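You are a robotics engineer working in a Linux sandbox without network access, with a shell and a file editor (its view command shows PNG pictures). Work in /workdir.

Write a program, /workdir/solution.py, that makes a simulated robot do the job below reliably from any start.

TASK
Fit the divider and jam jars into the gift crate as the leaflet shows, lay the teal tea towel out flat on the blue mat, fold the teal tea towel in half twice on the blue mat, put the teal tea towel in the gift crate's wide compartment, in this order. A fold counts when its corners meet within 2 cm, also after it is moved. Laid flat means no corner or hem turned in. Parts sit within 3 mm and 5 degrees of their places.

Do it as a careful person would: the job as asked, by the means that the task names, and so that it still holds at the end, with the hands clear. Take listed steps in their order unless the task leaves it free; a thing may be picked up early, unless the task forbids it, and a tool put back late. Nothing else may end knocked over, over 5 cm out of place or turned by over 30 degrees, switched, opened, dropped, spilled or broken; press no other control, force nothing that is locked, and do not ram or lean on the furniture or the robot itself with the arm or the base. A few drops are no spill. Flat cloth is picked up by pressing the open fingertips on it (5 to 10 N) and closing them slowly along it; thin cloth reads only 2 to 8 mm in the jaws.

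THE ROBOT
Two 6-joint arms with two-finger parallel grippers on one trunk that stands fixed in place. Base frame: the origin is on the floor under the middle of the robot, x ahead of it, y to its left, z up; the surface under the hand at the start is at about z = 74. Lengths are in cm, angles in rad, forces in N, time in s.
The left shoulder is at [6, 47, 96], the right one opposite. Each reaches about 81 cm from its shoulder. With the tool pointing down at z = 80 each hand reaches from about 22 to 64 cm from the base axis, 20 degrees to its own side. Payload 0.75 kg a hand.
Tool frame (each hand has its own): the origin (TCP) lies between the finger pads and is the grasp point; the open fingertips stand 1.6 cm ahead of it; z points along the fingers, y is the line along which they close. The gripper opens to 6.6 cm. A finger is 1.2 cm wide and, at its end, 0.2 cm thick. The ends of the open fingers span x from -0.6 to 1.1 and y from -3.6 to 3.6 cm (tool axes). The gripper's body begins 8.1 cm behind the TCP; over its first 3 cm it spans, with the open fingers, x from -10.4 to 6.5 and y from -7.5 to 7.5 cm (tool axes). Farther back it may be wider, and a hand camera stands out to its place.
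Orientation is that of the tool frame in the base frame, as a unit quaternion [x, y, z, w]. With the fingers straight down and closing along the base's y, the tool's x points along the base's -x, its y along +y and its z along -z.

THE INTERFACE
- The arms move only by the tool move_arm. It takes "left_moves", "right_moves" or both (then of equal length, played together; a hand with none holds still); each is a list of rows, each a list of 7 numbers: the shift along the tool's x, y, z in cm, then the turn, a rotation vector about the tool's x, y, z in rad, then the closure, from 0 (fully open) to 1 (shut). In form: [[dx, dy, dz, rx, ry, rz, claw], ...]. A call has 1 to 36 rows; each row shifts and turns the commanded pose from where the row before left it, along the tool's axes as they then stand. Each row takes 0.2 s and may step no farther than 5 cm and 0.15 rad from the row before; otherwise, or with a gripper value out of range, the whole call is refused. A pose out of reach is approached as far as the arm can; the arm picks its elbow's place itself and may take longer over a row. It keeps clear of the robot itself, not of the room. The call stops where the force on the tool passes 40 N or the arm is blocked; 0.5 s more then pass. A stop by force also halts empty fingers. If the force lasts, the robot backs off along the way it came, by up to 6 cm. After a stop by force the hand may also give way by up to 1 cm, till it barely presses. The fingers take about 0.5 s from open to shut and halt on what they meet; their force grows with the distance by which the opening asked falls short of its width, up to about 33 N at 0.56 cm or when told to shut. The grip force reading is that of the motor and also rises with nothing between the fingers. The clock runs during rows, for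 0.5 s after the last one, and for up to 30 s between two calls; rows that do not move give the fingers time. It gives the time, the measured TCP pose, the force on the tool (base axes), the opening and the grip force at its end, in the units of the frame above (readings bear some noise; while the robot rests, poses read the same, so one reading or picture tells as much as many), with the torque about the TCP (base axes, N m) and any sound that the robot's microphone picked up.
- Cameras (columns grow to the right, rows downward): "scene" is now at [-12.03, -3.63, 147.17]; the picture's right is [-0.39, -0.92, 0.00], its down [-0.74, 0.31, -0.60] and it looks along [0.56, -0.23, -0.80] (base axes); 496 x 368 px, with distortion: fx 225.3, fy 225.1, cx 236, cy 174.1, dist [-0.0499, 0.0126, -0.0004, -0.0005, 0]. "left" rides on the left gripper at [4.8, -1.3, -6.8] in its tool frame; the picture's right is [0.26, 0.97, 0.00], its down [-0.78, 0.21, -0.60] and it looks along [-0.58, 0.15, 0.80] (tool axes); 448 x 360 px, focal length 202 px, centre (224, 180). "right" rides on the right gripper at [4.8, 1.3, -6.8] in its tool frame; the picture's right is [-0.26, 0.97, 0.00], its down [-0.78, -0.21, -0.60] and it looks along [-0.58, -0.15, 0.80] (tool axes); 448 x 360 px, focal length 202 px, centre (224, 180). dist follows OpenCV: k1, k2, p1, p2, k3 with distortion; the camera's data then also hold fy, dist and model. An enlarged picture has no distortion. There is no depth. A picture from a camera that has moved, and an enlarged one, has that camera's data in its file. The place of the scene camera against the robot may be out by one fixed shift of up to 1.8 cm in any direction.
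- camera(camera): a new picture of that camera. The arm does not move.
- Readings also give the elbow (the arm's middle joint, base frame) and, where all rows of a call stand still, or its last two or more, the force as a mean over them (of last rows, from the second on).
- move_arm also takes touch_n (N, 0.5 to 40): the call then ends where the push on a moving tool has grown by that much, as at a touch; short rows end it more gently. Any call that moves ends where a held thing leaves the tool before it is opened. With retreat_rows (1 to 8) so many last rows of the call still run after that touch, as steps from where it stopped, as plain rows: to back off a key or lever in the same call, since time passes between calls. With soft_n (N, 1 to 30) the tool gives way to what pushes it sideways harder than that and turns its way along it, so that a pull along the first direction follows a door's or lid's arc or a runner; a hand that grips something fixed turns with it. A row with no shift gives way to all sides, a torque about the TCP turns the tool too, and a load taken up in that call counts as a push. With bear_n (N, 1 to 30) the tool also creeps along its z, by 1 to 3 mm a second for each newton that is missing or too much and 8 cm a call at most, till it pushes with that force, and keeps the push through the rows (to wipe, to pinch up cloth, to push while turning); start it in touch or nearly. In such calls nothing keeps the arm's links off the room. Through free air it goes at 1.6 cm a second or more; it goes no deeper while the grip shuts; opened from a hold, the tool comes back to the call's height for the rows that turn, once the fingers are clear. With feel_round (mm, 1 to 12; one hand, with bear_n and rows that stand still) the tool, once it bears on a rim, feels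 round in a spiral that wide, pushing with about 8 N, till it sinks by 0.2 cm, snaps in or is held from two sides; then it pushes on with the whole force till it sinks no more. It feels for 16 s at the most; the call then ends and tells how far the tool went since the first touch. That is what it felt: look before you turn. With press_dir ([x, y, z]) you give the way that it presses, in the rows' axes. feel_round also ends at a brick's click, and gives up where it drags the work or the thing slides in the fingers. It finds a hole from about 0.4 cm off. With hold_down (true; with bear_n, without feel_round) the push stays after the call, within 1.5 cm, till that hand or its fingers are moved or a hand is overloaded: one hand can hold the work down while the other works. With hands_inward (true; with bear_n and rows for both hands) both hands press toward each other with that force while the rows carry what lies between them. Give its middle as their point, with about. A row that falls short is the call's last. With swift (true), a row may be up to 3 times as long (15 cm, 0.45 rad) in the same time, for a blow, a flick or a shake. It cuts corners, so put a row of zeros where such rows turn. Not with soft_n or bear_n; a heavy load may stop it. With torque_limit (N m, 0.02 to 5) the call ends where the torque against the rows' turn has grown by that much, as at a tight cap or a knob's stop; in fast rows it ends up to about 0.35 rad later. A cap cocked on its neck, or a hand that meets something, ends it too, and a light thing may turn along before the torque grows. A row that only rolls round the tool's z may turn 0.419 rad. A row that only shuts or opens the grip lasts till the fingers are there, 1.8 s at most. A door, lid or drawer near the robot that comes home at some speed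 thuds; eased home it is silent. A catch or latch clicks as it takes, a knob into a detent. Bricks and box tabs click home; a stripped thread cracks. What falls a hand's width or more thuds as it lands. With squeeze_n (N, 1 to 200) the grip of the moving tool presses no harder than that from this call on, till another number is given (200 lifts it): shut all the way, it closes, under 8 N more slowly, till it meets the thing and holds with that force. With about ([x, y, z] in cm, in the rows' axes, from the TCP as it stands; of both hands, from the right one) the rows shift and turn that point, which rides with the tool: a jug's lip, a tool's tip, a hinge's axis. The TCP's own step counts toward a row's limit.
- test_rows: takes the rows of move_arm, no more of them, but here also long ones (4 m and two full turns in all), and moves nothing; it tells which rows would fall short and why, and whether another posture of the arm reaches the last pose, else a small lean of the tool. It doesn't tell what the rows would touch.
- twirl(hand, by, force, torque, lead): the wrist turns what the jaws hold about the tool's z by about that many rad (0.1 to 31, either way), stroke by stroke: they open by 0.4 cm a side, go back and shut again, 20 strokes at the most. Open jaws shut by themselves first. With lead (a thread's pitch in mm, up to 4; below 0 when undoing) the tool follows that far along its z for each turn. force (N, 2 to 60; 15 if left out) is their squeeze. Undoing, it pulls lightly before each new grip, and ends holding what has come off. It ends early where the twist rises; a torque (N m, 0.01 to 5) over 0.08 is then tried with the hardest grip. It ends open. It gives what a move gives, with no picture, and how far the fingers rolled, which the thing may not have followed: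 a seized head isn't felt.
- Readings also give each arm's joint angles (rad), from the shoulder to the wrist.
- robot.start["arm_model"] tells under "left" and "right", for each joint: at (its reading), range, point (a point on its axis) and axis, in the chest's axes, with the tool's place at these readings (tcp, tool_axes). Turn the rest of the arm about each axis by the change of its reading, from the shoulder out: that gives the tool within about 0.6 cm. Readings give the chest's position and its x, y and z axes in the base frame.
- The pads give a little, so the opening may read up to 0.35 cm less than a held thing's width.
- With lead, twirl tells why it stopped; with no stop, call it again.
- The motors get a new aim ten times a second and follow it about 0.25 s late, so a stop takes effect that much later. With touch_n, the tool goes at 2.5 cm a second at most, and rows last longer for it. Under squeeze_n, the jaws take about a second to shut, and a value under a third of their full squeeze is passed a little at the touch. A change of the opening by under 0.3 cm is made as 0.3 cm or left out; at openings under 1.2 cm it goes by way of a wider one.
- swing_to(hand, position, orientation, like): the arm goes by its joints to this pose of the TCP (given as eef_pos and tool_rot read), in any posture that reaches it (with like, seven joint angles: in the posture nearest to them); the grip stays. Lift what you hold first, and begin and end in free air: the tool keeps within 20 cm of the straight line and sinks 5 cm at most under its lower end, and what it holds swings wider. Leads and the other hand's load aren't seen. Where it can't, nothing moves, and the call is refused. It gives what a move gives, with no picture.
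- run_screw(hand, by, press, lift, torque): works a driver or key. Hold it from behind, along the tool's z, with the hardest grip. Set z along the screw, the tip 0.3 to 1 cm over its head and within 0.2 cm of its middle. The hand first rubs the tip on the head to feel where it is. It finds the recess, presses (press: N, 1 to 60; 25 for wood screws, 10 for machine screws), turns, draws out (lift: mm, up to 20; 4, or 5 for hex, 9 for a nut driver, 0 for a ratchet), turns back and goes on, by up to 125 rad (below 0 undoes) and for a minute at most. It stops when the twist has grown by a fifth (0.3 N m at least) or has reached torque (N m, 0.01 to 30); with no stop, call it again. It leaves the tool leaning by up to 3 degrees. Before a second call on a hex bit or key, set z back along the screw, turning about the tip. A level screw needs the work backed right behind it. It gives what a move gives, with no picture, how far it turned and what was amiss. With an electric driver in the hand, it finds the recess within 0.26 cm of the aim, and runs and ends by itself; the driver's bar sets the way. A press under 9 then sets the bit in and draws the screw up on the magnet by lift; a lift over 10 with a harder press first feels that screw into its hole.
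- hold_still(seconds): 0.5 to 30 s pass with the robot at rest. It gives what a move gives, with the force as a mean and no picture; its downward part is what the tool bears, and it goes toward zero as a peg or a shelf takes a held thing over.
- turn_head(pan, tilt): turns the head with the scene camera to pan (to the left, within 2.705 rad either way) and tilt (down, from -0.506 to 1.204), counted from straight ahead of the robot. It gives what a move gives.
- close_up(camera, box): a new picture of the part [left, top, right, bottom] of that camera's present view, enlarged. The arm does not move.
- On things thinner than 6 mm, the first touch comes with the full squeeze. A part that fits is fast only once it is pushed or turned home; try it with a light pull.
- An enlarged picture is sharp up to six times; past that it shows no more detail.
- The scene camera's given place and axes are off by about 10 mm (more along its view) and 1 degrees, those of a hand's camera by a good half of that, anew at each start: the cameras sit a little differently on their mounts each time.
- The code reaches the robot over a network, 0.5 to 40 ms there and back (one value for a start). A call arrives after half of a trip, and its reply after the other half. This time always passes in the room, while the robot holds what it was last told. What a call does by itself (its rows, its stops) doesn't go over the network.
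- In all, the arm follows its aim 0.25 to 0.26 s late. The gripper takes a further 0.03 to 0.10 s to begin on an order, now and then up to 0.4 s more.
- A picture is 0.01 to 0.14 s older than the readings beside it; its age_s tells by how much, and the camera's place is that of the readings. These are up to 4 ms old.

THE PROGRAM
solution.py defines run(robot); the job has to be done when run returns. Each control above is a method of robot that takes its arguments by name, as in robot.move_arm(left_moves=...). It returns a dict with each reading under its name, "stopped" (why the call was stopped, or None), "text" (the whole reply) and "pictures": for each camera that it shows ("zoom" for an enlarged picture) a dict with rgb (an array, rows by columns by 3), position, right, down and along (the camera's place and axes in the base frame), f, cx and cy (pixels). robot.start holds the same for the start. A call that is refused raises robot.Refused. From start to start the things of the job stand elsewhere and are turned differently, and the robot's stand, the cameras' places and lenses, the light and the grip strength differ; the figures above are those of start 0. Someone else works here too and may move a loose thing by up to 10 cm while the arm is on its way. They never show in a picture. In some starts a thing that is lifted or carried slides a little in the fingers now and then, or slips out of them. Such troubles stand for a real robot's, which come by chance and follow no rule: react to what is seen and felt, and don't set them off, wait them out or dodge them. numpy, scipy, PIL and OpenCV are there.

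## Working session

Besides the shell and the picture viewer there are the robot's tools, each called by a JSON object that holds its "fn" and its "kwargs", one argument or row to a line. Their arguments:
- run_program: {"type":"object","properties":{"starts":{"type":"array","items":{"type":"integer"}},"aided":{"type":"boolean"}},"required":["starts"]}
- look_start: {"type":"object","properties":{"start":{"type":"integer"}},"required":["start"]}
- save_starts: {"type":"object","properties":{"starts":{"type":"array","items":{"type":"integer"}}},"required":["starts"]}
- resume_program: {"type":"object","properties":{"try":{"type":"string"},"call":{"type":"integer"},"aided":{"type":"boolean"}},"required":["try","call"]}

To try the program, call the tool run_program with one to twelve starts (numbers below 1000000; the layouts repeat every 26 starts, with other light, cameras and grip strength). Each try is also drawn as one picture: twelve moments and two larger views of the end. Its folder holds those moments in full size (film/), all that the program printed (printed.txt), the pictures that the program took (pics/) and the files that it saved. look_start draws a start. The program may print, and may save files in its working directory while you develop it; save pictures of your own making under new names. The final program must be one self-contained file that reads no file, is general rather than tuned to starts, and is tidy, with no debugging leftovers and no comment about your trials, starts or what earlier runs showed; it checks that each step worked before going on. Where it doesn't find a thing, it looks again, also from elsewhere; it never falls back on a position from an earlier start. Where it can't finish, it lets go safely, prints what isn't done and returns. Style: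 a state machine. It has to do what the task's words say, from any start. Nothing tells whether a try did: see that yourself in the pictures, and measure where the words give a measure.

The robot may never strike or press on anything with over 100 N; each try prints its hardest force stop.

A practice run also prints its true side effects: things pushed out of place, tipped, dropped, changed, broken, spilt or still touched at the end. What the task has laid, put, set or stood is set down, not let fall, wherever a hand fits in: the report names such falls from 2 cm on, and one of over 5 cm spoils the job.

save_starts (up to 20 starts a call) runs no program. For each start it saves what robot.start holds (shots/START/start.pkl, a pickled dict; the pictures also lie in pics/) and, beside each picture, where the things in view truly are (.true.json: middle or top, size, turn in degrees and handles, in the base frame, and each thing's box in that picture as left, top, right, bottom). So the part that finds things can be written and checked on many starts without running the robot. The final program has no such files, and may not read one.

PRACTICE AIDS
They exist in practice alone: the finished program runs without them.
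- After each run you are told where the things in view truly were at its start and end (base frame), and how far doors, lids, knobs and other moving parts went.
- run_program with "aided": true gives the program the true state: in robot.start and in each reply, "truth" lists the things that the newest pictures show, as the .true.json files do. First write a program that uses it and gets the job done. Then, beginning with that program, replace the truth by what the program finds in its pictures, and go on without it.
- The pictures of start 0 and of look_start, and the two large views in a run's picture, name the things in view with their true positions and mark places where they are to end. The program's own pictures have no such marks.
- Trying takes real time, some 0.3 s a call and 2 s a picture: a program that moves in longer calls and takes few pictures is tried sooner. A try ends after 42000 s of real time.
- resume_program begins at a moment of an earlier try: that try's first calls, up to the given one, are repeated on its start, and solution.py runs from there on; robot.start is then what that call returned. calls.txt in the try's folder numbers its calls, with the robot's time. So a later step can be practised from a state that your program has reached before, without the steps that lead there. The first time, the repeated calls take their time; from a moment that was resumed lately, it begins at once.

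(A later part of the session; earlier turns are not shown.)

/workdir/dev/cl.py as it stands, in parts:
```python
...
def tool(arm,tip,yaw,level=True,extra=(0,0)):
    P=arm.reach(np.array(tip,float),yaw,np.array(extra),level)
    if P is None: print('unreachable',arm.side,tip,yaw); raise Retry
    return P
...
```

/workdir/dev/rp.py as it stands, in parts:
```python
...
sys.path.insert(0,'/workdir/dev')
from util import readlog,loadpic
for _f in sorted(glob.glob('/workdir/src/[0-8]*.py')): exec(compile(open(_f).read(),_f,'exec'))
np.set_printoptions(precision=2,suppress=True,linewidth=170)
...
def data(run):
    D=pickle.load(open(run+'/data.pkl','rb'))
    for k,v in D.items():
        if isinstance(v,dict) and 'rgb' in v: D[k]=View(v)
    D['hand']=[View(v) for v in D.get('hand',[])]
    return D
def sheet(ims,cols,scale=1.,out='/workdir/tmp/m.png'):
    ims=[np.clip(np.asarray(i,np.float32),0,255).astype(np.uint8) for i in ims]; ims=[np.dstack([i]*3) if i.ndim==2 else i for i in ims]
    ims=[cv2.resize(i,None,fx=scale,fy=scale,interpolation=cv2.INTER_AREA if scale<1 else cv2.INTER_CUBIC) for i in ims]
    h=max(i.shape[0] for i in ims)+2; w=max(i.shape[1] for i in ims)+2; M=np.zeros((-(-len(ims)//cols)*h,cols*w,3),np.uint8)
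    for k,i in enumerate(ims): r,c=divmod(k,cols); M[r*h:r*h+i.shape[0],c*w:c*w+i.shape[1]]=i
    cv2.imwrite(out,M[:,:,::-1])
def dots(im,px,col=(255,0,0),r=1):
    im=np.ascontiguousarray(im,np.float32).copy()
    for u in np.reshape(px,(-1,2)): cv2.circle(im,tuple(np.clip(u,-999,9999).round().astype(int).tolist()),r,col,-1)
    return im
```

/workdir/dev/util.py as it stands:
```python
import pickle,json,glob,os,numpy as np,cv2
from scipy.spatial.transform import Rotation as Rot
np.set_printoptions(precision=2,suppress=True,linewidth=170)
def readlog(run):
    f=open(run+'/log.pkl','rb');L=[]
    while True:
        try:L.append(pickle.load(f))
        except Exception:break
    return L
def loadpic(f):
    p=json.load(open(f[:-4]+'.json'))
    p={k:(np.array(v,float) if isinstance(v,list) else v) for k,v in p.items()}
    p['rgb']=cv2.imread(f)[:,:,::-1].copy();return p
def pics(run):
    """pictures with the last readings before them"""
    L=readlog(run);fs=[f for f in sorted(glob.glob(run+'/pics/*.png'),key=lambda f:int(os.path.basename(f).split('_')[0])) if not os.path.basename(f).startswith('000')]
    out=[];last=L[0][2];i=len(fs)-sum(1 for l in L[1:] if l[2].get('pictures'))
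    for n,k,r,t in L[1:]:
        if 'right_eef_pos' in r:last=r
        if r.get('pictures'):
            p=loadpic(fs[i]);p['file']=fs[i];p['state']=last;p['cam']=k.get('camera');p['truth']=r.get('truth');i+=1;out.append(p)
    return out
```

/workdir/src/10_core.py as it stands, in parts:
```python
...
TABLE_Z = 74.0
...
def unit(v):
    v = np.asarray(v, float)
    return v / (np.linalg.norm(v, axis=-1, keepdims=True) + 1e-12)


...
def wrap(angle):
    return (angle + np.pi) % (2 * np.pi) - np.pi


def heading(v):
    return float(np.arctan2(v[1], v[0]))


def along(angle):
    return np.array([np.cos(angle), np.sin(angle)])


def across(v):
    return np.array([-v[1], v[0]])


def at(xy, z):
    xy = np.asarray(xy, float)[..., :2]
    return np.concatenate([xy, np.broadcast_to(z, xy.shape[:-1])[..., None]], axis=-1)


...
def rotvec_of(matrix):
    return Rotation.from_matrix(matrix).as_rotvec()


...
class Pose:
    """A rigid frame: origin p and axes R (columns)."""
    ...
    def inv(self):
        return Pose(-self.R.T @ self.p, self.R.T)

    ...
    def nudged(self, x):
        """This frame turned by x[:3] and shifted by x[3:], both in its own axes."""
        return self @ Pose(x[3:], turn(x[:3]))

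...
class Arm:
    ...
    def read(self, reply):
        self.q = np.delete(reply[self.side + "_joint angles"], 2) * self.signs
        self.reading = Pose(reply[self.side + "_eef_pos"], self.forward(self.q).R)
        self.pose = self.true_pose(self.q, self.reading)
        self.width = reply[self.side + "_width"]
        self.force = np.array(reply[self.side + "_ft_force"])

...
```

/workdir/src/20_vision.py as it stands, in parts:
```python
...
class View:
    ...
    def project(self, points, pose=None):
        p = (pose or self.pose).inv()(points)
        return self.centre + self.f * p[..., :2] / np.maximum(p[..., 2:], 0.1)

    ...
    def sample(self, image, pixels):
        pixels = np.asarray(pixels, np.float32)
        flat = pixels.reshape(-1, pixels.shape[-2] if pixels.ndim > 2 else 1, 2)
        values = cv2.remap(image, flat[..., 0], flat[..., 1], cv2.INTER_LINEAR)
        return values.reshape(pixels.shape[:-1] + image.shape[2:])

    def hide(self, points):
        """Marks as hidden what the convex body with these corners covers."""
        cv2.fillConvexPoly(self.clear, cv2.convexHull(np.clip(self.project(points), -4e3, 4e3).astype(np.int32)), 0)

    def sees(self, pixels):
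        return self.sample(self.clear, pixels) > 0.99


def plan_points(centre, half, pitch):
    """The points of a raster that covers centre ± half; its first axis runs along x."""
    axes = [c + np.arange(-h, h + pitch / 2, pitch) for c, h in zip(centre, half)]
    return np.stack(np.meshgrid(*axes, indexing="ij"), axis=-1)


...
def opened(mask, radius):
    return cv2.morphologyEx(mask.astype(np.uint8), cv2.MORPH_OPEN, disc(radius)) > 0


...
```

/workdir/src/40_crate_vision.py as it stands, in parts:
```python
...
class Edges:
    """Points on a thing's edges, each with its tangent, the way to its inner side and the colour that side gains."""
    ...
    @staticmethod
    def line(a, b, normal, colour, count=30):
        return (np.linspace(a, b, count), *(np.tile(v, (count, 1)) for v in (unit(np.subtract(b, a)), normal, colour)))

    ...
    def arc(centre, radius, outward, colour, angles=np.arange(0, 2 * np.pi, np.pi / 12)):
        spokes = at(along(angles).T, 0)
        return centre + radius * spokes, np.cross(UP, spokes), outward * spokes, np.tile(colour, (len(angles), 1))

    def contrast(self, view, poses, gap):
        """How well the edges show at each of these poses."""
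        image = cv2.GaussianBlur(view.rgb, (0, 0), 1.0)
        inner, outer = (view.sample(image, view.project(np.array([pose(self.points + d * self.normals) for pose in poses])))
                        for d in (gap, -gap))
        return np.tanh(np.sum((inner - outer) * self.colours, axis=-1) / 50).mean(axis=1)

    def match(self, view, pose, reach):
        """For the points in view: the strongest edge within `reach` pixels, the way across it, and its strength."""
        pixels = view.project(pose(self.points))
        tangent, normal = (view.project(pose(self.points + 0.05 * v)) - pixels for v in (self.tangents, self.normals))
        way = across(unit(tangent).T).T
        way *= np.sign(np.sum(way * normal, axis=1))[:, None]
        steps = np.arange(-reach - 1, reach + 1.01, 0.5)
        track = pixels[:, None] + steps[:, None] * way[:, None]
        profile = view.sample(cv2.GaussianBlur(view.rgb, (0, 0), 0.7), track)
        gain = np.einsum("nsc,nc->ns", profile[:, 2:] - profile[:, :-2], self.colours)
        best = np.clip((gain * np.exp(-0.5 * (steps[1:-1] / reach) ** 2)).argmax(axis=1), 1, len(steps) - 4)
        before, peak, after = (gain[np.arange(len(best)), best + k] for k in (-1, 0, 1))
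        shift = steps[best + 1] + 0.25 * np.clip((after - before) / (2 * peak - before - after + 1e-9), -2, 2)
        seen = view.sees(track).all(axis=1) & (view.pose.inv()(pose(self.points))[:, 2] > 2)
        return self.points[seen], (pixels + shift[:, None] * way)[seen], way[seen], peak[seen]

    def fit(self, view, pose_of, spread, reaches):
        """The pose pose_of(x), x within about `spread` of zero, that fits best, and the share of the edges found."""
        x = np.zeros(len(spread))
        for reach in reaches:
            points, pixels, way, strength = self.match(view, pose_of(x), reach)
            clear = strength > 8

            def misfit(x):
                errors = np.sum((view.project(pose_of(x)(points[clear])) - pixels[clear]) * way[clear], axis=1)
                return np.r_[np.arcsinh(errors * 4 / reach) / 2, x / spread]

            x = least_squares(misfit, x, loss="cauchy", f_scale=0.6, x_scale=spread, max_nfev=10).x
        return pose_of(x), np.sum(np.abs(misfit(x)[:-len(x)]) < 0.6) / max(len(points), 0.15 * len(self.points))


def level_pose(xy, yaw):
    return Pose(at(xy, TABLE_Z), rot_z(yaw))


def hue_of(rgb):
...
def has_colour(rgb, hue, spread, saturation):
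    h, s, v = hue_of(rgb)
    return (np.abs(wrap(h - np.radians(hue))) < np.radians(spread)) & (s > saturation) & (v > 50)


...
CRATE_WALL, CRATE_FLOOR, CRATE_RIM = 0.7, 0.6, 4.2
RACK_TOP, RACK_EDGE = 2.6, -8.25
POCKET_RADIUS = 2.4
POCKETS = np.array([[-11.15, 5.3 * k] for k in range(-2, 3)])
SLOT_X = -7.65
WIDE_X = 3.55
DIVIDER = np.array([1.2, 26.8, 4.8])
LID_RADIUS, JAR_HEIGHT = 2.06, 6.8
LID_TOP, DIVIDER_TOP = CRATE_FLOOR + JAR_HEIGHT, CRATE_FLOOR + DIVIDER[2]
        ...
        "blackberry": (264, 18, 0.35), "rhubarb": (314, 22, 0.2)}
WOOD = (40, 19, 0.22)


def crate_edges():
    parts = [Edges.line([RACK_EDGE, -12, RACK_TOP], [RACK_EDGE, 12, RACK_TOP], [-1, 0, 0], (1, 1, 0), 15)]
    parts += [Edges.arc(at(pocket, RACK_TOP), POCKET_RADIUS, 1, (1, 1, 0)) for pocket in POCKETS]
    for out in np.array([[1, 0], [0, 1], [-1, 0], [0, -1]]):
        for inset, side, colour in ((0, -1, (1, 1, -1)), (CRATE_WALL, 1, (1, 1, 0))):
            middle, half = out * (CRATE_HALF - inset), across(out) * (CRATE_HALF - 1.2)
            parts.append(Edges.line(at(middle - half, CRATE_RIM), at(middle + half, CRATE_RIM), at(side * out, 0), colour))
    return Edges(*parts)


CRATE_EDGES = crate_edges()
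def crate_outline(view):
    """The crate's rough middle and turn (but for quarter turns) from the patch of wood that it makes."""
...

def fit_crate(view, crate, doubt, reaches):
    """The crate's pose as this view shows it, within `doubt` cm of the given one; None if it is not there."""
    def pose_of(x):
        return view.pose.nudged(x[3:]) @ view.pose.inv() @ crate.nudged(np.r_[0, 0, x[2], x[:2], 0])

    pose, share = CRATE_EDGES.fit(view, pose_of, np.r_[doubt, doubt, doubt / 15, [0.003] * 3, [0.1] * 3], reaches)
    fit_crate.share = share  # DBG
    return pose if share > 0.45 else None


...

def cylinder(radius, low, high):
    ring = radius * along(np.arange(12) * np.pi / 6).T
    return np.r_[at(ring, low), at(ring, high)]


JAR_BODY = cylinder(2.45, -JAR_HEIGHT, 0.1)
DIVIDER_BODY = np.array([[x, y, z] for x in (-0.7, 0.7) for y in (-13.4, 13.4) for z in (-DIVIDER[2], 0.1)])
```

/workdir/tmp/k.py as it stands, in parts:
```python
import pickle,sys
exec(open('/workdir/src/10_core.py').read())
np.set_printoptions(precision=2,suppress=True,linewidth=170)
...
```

View /workdir/tmp/m.png

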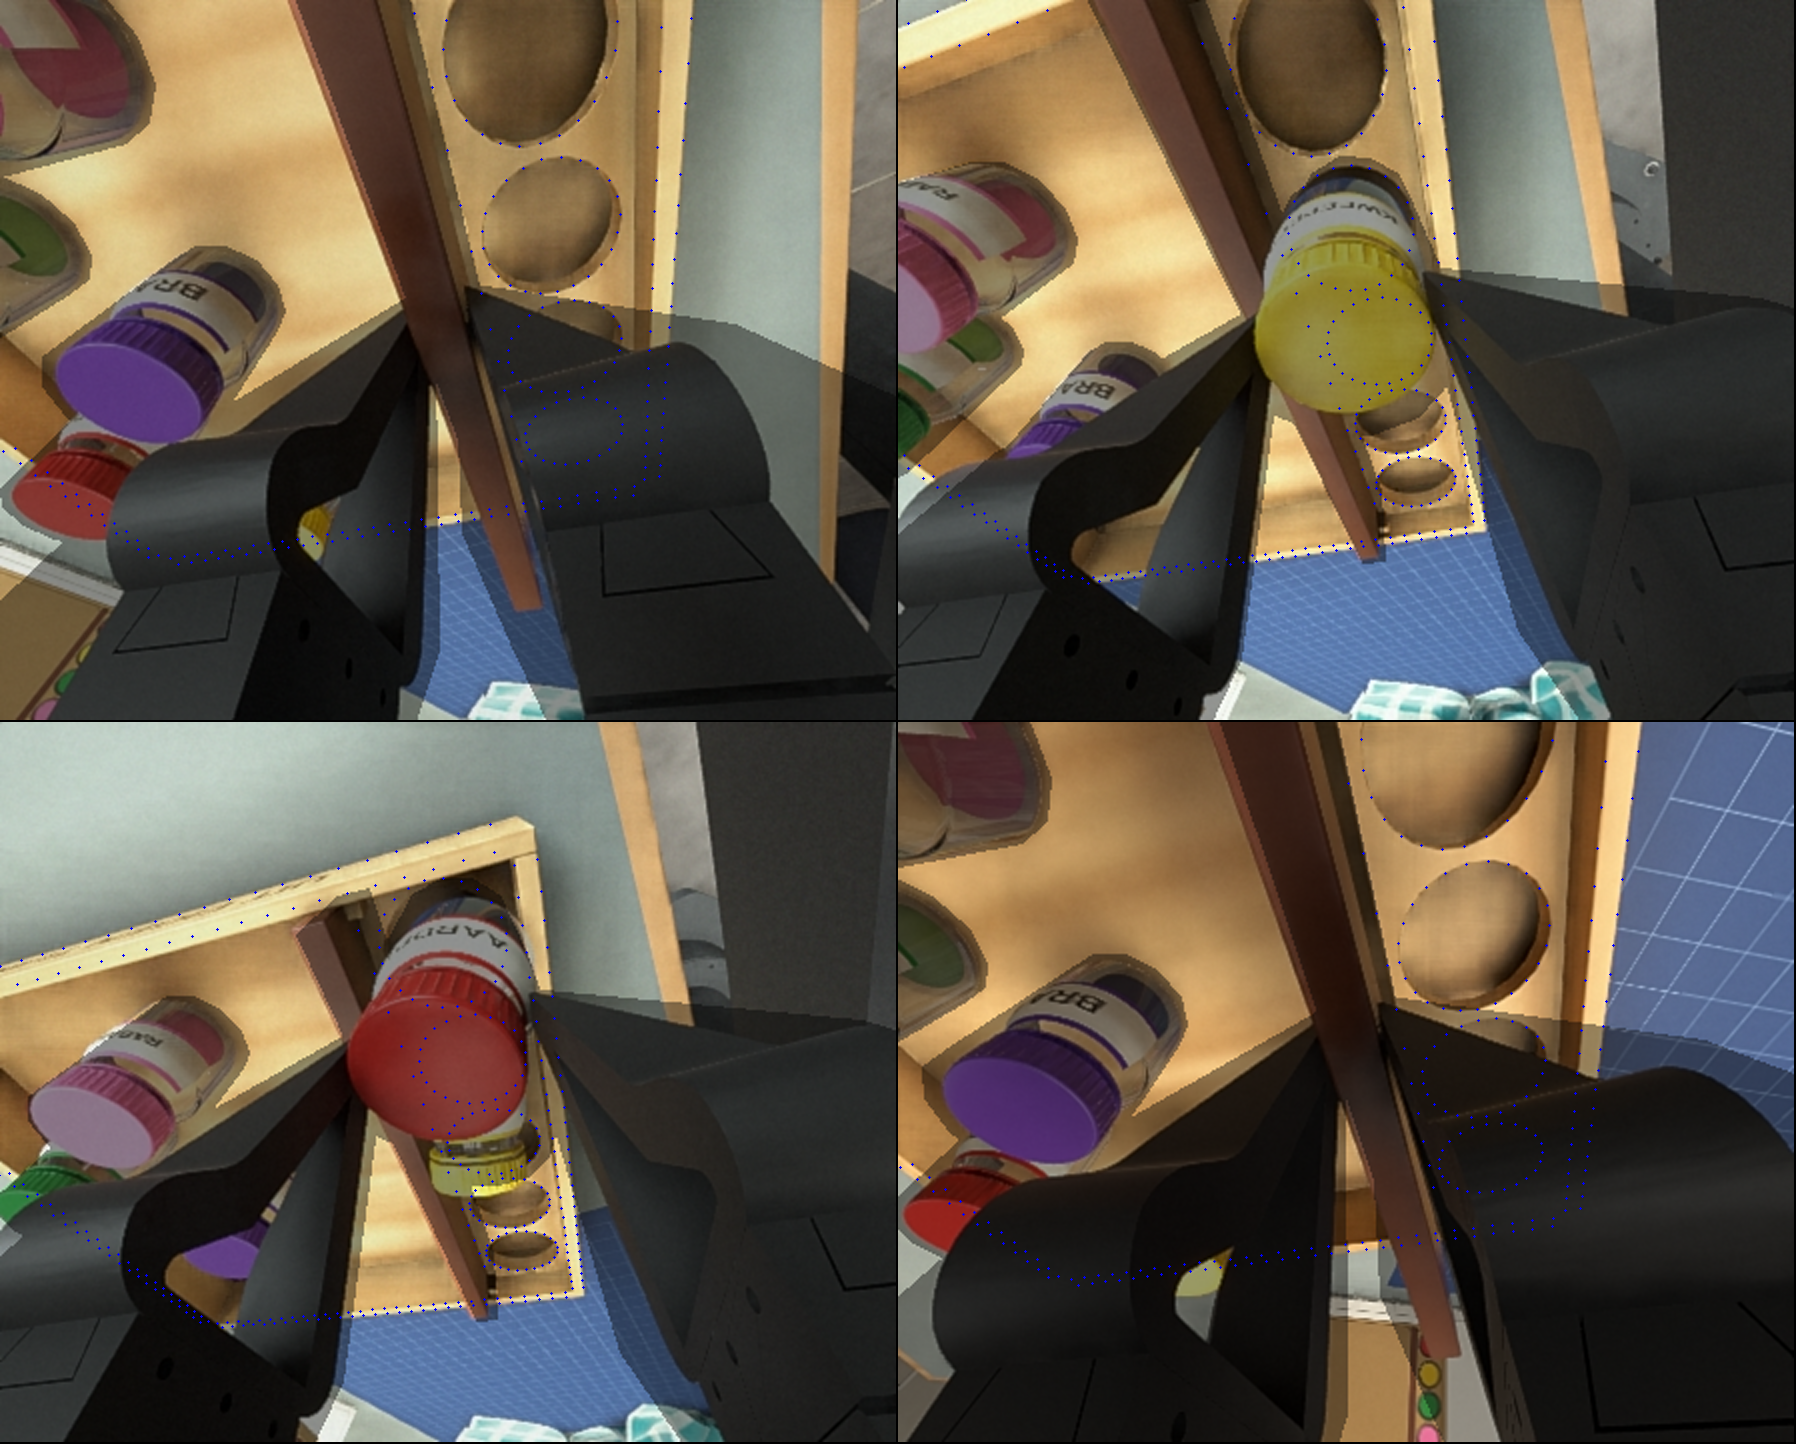

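```bash
cd /workdir; python3 - <<'E'
p='src/40_crate_vision.py'; s=open(p).read()
i=s.index('    def contrast('); j=s.index('    def match(')
s=s[:i]+'''    def best_of(self, view, poses, gap):
        """The one of these poses at which the colours `gap` cm to either side of the edges differ the most."""
        image = cv2.GaussianBlur(view.rgb, (0, 0), 1.0)
        inner, outer = (view.project(np.array([pose(self.points + d * self.normals) for pose in poses]))
                        for d in (gap, -gap))
        gain = np.sum((view.sample(image, inner) - view.sample(image, outer)) * self.colours, axis=-1)
        return poses[np.sum(np.tanh(gain / 50) * view.sees(inner) * view.sees(outer), axis=1).argmax()]

'''+s[j:]
i=s.index('    def fit(self'); j=s.index('def level_pose')
s=s[:i]+'''    def fit(self, view, pose_of, spread, reaches):
        """The pose pose_of(x), x within about `spread` of zero, that fits best, and the share of the edges found."""
        x = np.zeros(len(spread))
        for reach in reaches:
            points, pixels, way, strength = self.match(view, pose_of(x), reach)
            weight = (strength > 8) * reach / np.sqrt(10 + len(points) / 10)

            def errors(x):
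                return np.sum((view.project(pose_of(x)(points)) - pixels) * way, axis=1)

            def misfit(x):
                e = errors(x) * 3 / reach
                return np.r_[2 * weight * np.sign(e) * np.sqrt(np.log1p(e * e)), x / spread]

            x = least_squares(misfit, x, x_scale=spread, max_nfev=10).x
        return pose_of(x), np.sum((weight > 0) & (np.abs(errors(x)) < 1)) / max(len(points), 0.1 * len(self.points))


'''+s[j:]
s=s.replace('RACK_TOP, RACK_EDGE = 2.6, -8.25','RACK_TOP, RACK_EDGE = 2.6, -8.3').replace('SLOT_X = -7.65','SLOT_X = -7.62')
s=s.replace("normal, colour, count=30)","normal, colour, count=45)").replace("(1, 1, 0), 15)]","(1, 1, 0))]")
i=s.index('def fit_crate'); j=s.index('def cylinder')
s=s[:i]+'''def fit_crate(view, middle, yaws, reach):
    """The crate's pose as this view shows it, within `reach` cm of `middle`; None if it is not there."""
    poses = [level_pose(xy, yaw) for xy in plan_points(middle, (reach, reach), reach / 4).reshape(-1, 2) for yaw in yaws]
    crate = CRATE_EDGES.best_of(view, poses, 0.1 + reach / 8)

    def pose_of(x):
        return view.pose.nudged(x[3:]) @ view.pose.inv() @ crate.nudged(np.r_[0, 0, x[2], x[:2], 0])

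    pose, share = CRATE_EDGES.fit(view, pose_of, np.array([0.3, 0.3, 0.02] + [0.003] * 3 + [0.12] * 3), (4, 3, 2, 2))
    fit_crate.share = share  # DBG
    return pose if share > 0.6 else None


'''+s[j:]
open(p,'w').write(s)
E
cat > tmp/t3.py <<'E'
exec(open('/workdir/dev/rp.py').read())
J=dict(strawberry=(9.3,4.5),gooseberry=(9.3,-4.5),quince=(2.8,8.8),rhubarb=(2.8,-8.8),blackberry=(2.8,0))
W=[2.8,1.1,1.1,1.1,1.1]+[5.8,4.3,4.3,4.3]*3
ims=[]
for run in('runs/078_start209','runs/078_start4003'):
  D=data(run); o=crate_outline(D['all']); C0=fit_crate(D['crate'],o[0],o[1]+np.add.outer(np.arange(4)*np.pi/2,np.linspace(-.06,.06,5)).ravel(),1.6)
  for k in (0,1,2,5,6,7,9,10,11,13,14,15):
    v,t=D['hand'][k],D['tags'][k]; w=W[k]; tool=Pose(t[3],t[4])
    for s in(-1,1): v.hide(tool((FINGER+[0,w/2,0])*[1,s,1]))
    jars=dict(J)
    for n,kk,pk in(('quince',7,1),('strawberry',11,0),('rhubarb',15,3)):
        if k>=kk: jars[n]=POCKETS[pk]
    for n,xy in jars.items(): v.hide(C0(JAR_BODY+at(xy,LID_TOP)))
    if k in(7,11,15): v.hide(Pose(tool.p,C0.R)(JAR_BODY*[1.1,1.1,1]))
    v.hide(C0(DIVIDER_BODY+[-2.5 if k<2 else -7.6,0,DIVIDER_TOP+(3.5 if k==2 else 0)]))
    P=fit_crate(v,C0.p[:2],C0.yaw+np.linspace(-.02,.02,3),.8); print('%-16s %.2f'%(t[0],fit_crate.share),P and P(at(POCKETS[2],2.6))-C0(at(POCKETS[2],2.6)),P and np.degrees(rotvec_of(P.R@C0.R.T)))
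    if k in(9,10,14) and P:
        L=Pose(P(at(J['strawberry' if k<12 else 'rhubarb'],LID_TOP)),P.R); c=v.project(L.p).astype(int); im=cv2.resize(v.rgb[max(c[1]-90,0):c[1]+60,c[0]-65:c[0]+65],None,fx=4,fy=4,interpolation=cv2.INTER_CUBIC)
        a=np.arange(0,6.28,.15)
        for r,z in((2.06,0),(2.15,-1.3)): im=dots(im,(v.project(L(at(r*along(a).T,z)))-[c[0]-65,max(c[1]-90,0)])*4+1.5,(0,0,255),1)
        ims.append(im)
sheet(ims,3,1)
E
python3 tmp/t3.py
```

```text
over div         1.00 [ 0.14 -0.08 -0.2 ] [-0.03 -0.04 -0.18]
div held         0.97 [ 0.15 -0.09 -0.02] [-0.08  0.01 -0.1 ]
over slot        0.96 [ 0.02 -0.07 -0.  ] [-0.06  0.07 -0.2 ]
over quince      1.00 [ 0.27  0.07 -0.02] [ 0.03 -0.02 -0.09]
held             0.30 None None
over pocket      0.92 [ 0.15 -0.15 -0.19] [-0.03 -0.03 -0.19]
over strawberry  1.00 [0.39 0.03 0.  ] [ 0.03  0.   -0.2 ]
held             1.00 [ 0.17  0.04 -0.03] [ 0.05 -0.02 -0.23]
over pocket      0.83 [ 0.26 -0.58  0.08] [ 0.06  0.02 -0.18]
over rhubarb     0.79 [ 0.29 -0.42  0.12] [ 0.03 -0.02  0.02]
held             0.81 [ 0.15 -0.19  0.03] [-0.08 -0.01 -0.15]
over pocket      0.89 [ 0.11 -0.1  -0.09] [-0.08 -0.08 -0.13]
over div         1.00 [ 0.08 -0.09 -0.1 ] [-0.02  0.09  0.04]
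div held         0.93 [ 0.07 -0.07 -0.06] [-0.05  0.02  0.15]
over slot        0.95 [ 0.04 -0.04 -0.05] [-0.02  0.07 -0.01]
over quince      0.97 [ 0.05 -0.1  -0.03] [ 0.03  0.04 -0.05]
held             0.30 None None
over pocket      0.98 [ 0.07 -0.04 -0.09] [-0.05  0.04 -0.07]
over strawberry  1.00 [ 0.01 -0.29 -0.07] [-0.01 -0.01  0.23]
held             1.00 [ 0.08 -0.18 -0.08] [ 0.03 -0.04  0.04]
over pocket      0.98 [ 0.1  -0.1  -0.06] [-0.03 -0.01  0.12]
over rhubarb     0.99 [ 0.11 -0.26 -0.06] [-0.06 -0.04  0.12]
held             1.00 [ 0.05 -0.29 -0.09] [-0.01 -0.04  0.33]
over pocket      0.70 [ 0.08 -0.11 -0.08] [-0.    0.02  0.03]
```

View /workdir/tmp/m.png

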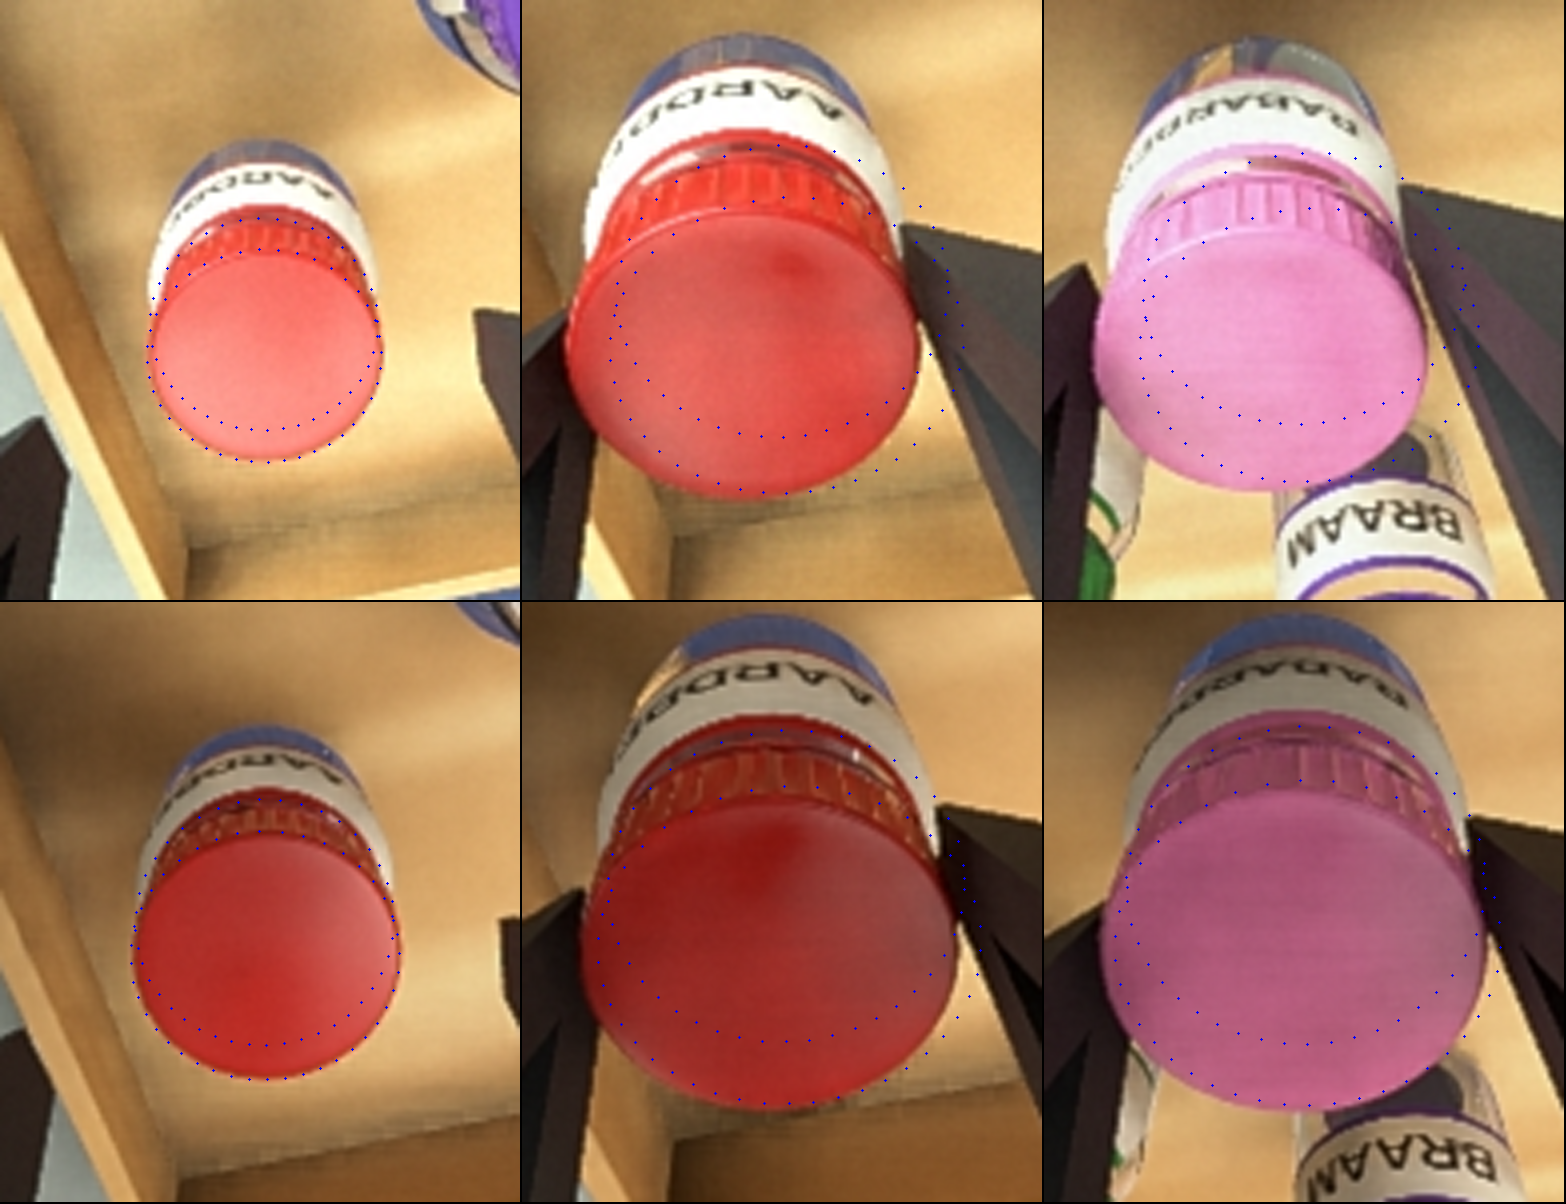

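```bash
cd /workdir; python3 - <<'E'
p='src/40_crate_vision.py'; s=open(p).read()
i=s.index('JAMS = '); j=s.index('def crate_edges')
s=s[:i]+'''WOOD = (40, 19, 0.22)
DARK_WOOD = (14, 9, 0.4)
LID_COLOURS = {"red": (358, 12, 0.55), "yellow": (56, 9, 0.4), "green": (132, 25, 0.4),
               "purple": (270, 20, 0.35), "pink": (318, 24, 0.13)}
LID_CONTRAST = {"red": (1, -1.3, 0.3), "yellow": (-0.5, 1.3, -0.8), "green": (-1, 1, 0),
                "purple": (0.4, -1.2, 0.8), "pink": (0.6, -1.2, 0.6)}


'''+s[j:]
s+='''

def fit_lid(view, colour, lid, reach, spread_z):
    """The pose of the lid's top face, within `reach` cm of the given one; None if it is not there."""
    away = heading(-lid.inv()(view.pose.p))
    angles = np.linspace(-1.5, 1.5, 30)
    edges = Edges(Edges.arc(np.zeros(3), LID_RADIUS, -1, LID_CONTRAST[colour], away + angles),
                  Edges.arc(np.zeros(3), LID_RADIUS - 0.05, -1, (0.4, 0.6, 0.6), away + np.pi + angles[4:-4:2]))
    shifts = plan_points((0, 0), (reach, reach), 0.12).reshape(-1, 2)
    lid = edges.best_of(view, [lid @ Pose(at(xy, 0)) for xy in shifts], 0.15)
    pose, share = edges.fit(view, lambda x: lid @ Pose(x), np.array([0.3, 0.3, spread_z]), (4, 2, 2))
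    face = view.sample(view.rgb, view.project(pose(at(plan_points((0, 0), (1.2, 1.2), 0.3), 0))))
    fit_lid.share = share  # DBG
    return pose if share > 0.55 and np.mean(face @ LID_CONTRAST[colour]) > 20 else None


def find_lid(view, colour, crate):
    """The lid of an upright jar in or near the crate."""
    pitch = 0.25
    points = plan_points(crate.p[:2], (28, 28), pitch)
    top = view.sample(view.rgb, view.project(at(points, TABLE_Z + LID_TOP)))
    offsets = plan_points((0, 0), (3, 3), pitch)
    radius, behind = np.linalg.norm(offsets, axis=-1), offsets @ unit((crate.p - view.pose.p)[:2]) > 0
    kernel = (radius < LID_RADIUS) - 1.0 * (behind & (radius > LID_RADIUS) & (radius < 3))
    score = cv2.filter2D(has_colour(top, *LID_COLOURS[colour]).astype(np.float32), -1, kernel)
    xy = points[np.unravel_index(score.argmax(), score.shape)]
    return fit_lid(view, colour, Pose(at(xy, TABLE_Z + LID_TOP), crate.R), 1.2, 0.03)


def fit_divider(view, poses, spread):
    """The pose of the divider's top face, near one of these poses; None if it is not there."""
    eye = poses[len(poses) // 2].inv()(view.pose.p)
    parts = []
    for side in (-1, 1):
        x, half = side * DIVIDER[0] / 2, DIVIDER[1] / 2 - 0.3
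        face_shows = side * (eye[0] - x) > 0
        parts.append(Edges.line([x, -half, 0], [x, half, 0], [-side, 0, 0], (0.6, 0.6, 0.6) if face_shows else (1, -2, 1)))
        parts.append(Edges.line([-0.3, side * DIVIDER[1] / 2, 0], [0.3, side * DIVIDER[1] / 2, 0], [0, -side, 0], (1, -2, 1), 4))
    edges = Edges(*parts)
    start = edges.best_of(view, poses, 0.2)
    pose, share = edges.fit(view, start.nudged, spread, (4, 3, 2, 2))
    fit_divider.share = share  # DBG
    return pose if share > 0.5 else None


def find_divider(view, crate):
    """The divider where it stands on its edge in or near the crate."""
    points = plan_points(crate.p[:2], (28, 28), 0.25)
    top = view.sample(view.rgb, view.project(at(points, TABLE_Z + DIVIDER_TOP)))
    labels, count = ndimage.label(opened(has_colour(top, *DARK_WOOD), 1))
    if not count:
        return None
    patch = points[labels == np.argmax(np.bincount(labels.ravel())[1:]) + 1]
    middle, yaw = patch.mean(axis=0), heading(np.linalg.eigh(np.cov(patch.T))[1][:, 0])
    yaw = crate.yaw + wrap(2 * (yaw - crate.yaw)) / 2
    middle = middle + unit((crate.p - view.pose.p)[:2])
    poses = [level_pose(middle, yaw + a) @ Pose([x, y, DIVIDER_TOP]) for x in np.arange(-2.4, 2.5, 0.2)
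             for y in np.arange(-3, 3.1, 0.5) for a in np.linspace(-0.2, 0.2, 17)]
    return fit_divider(view, poses, np.array([1e-3, 1e-3, 0.02, 0.3, 0.5, 0.03]))


def read_leaflet(view):
    """The lids' colours in the order of POCKETS, from a drawing of the filled rack; None if there is none in view."""
    spots = []
    for colour in LID_COLOURS.values():
        _, _, stats, middles = cv2.connectedComponentsWithStats(opened(has_colour(view.rgb, *colour), 1).astype(np.uint8))
        spots.append([np.r_[middle, np.sqrt(area)] for middle, (_, _, w, h, area) in zip(middles[1:], stats[1:])
                      if area > max(20, 0.55 * w * h) and max(w, h) < 2 * min(w, h)])
    wood, best, plan = has_colour(view.rgb, *WOOD).astype(np.float32), 0.15, None
    for first, last in itertools.combinations(itertools.chain(*spots), 2):
        step, row = (last - first)[:2] / 4, np.linspace(first, last, 5)
        pitch = np.linalg.norm(step)
        if not all(spots) or not 0.5 * pitch < first[2] < pitch:
            continue
        misses = np.array([np.linalg.norm(np.array(s)[:, None] - row, axis=-1).min(axis=0) for s in spots]) / pitch
        order = misses.argmin(axis=0)
        left, right = (view.sample(wood, row[1:4, :2] + side * 2.5 * across(step)).mean() for side in (1, -1))
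        if misses.min(axis=0).max() < best and len(set(order)) == 5 and abs(left - right) > 0.6:
            best, plan = misses.min(axis=0).max(), [list(LID_COLOURS)[k] for k in order[::1 if left > right else -1]]
    return plan
'''
open(p,'w').write(s)
p='src/10_core.py'; s=open(p).read()
s=s.replace('import re\n','import itertools\nimport re\n'); open(p,'w').write(s)
E
cat > tmp/t3.py <<'E'
exec(open('/workdir/dev/rp.py').read())
import time
J=dict(red=(9.3,4.5),green=(9.3,-4.5),yellow=(2.8,8.8),pink=(2.8,-8.8),purple=(2.8,0))
for run in [f'runs/076_start{s}' for s in range(12)]+['runs/078_start209','runs/078_start4003']:
  D=data(run); o=crate_outline(D['all']); v=D['crate']; C=fit_crate(v,o[0],o[1]+np.add.outer(np.arange(4)*np.pi/2,np.linspace(-.06,.06,5)).ravel(),1.6)
  t=time.time(); out=[]
  for c in J:
    L=find_lid(v,c,C); out.append('%s %.2f'%(L and (C.inv()(L.p)[:2]-J[c]),fit_lid.share))
  P=find_divider(v,C); print(run[9:],' '.join(out),'div',P and (C.inv()(P.p)[:2],round(np.degrees(wrap(P.yaw-C.yaw)),1)),round(fit_divider.share,2),round(time.time()-t,1),read_leaflet(D.get('leaf',D['all'])))
E
python3 tmp/t3.py
```

```text
start0 [ 0.06 -0.09] 1.00 [ 0.07 -0.04] 1.00 [ 0.02 -0.09] 0.98 None 0.51 [ 0.01 -0.04] 1.00 div (array([-2.46, -0.1 ]), np.float64(0.1)) 0.99 0.4 None
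start1 [-0.11  0.03] 1.00 [-0.12  0.04] 1.00 [-0.07 -0.01] 1.00 [-0.02  0.  ] 1.00 [-0.07  0.01] 1.00 div (array([-2.52,  0.05]), np.float64(0.1)) 0.91 0.4 None
start2 [-0.15  0.07] 1.00 [-0.15  0.06] 1.00 [-0.09  0.08] 1.00 [-0.01  0.1 ] 0.88 [-0.11  0.06] 1.00 div (array([-2.56,  0.1 ]), np.float64(-0.0)) 0.94 0.3 None
start3 [0.03 0.05] 1.00 [0.03 0.06] 1.00 [0.03 0.01] 1.00 [-0.05  0.07] 0.71 [0.01 0.02] 1.00 div (array([-2.48,  0.06]), np.float64(-0.0)) 0.99 0.4 None
start4 [-0.13 -0.07] 1.00 [-0.11 -0.06] 1.00 [-0.1  -0.07] 1.00 [-0.11 -0.06] 1.00 [-0.11 -0.09] 1.00 div (array([-2.56, -0.13]), np.float64(0.1)) 0.85 0.5 None
start5 [-0.1  -0.07] 1.00 [-0.08 -0.06] 1.00 [-0.07 -0.08] 1.00 [-0.07 -0.06] 1.00 [-0.09 -0.08] 1.00 div (array([-2.53, -0.08]), np.float64(0.0)) 0.94 0.4 None
start6 [0.03 0.14] 1.00 [0.04 0.15] 1.00 [0.05 0.1 ] 1.00 [0.05 0.16] 1.00 [0.04 0.12] 1.00 div (array([-2.49,  0.17]), np.float64(-0.0)) 0.92 0.4 None
start7 [-0.12 -0.09] 1.00 [-0.11 -0.07] 1.00 [-0.08 -0.08] 1.00 [-0.09 -0.05] 1.00 [-0.09 -0.09] 1.00 div (array([-2.55, -0.12]), np.float64(0.0)) 0.93 0.3 None
start8 [ 0.06 -0.08] 1.00 [ 0.06 -0.08] 1.00 [ 0.02 -0.07] 1.00 [-0.05  0.03] 0.85 [ 0.01 -0.04] 1.00 div (array([-2.43, -0.13]), np.float64(0.1)) 0.99 0.4 None
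start9 [-0.01  0.08] 0.98 [-0.06  0.07] 1.00 [0.   0.02] 1.00 [0.05 0.07] 1.00 [-0.03  0.08] 1.00 div (array([-2.52,  0.08]), np.float64(-0.0)) 0.95 0.4 None
start10 [ 0.08 -0.03] 1.00 [ 0.08 -0.01] 1.00 [ 0.04 -0.02] 1.00 [-0.   -0.04] 1.00 [ 0.03 -0.01] 1.00 div (array([-2.46, -0.02]), np.float64(0.0)) 1.0 0.4 None
start11 [ 0.11 -0.03] 1.00 [ 0.12 -0.01] 1.00 [ 0.05 -0.05] 1.00 [ 0.05 -0.05] 1.00 [ 0.05 -0.03] 1.00 div (array([-2.43,  0.02]), np.float64(0.1)) 0.99 0.4 None
start209 [-0.1   0.06] 1.00 [-0.13  0.05] 1.00 [-0.04  0.03] 1.00 [-0.06  0.27] 0.73 [-0.07  0.03] 1.00 div (array([-2.52,  0.09]), np.float64(0.1)) 0.93 0.4 None
start4003 [-0.12 -0.05] 1.00 [-0.13 -0.03] 1.00 [0.01 0.03] 0.85 [ 0.07 -0.  ] 0.80 [-0.08 -0.02] 1.00 div (array([-2.55, -0.4 ]), np.float64(-0.1)) 0.88 0.4 ['red', 'yellow', 'green', 'pink', 'purple']
```

```bash
cd /workdir; cat > tmp/t4.py <<'E'
exec(open('/workdir/dev/rp.py').read())
ims=[]
for run,key,box in(('runs/076_start0','crate',None),('runs/078_start209','leaf',(90,170,330,290)),('runs/076_start2','all',(40,0,280,120))):
    D=data(run); v=D[key]; im=v.rgb; m=np.zeros_like(im)
    for (n,c),col in zip(LID_COLOURS.items(),((255,0,0),(255,255,0),(0,255,0),(120,0,255),(255,120,220))): m[has_colour(im,*c)]=col
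    m[(m.sum(2)==0)&has_colour(im,*WOOD)]=(90,60,20)
    box=box or (120,150,360,270)
    for a in(im,m): ims.append(a[box[1]:box[3],box[0]:box[2]])
sheet(ims,2,3.3)
E
python3 tmp/t4.py
```

```text
(no output)
```

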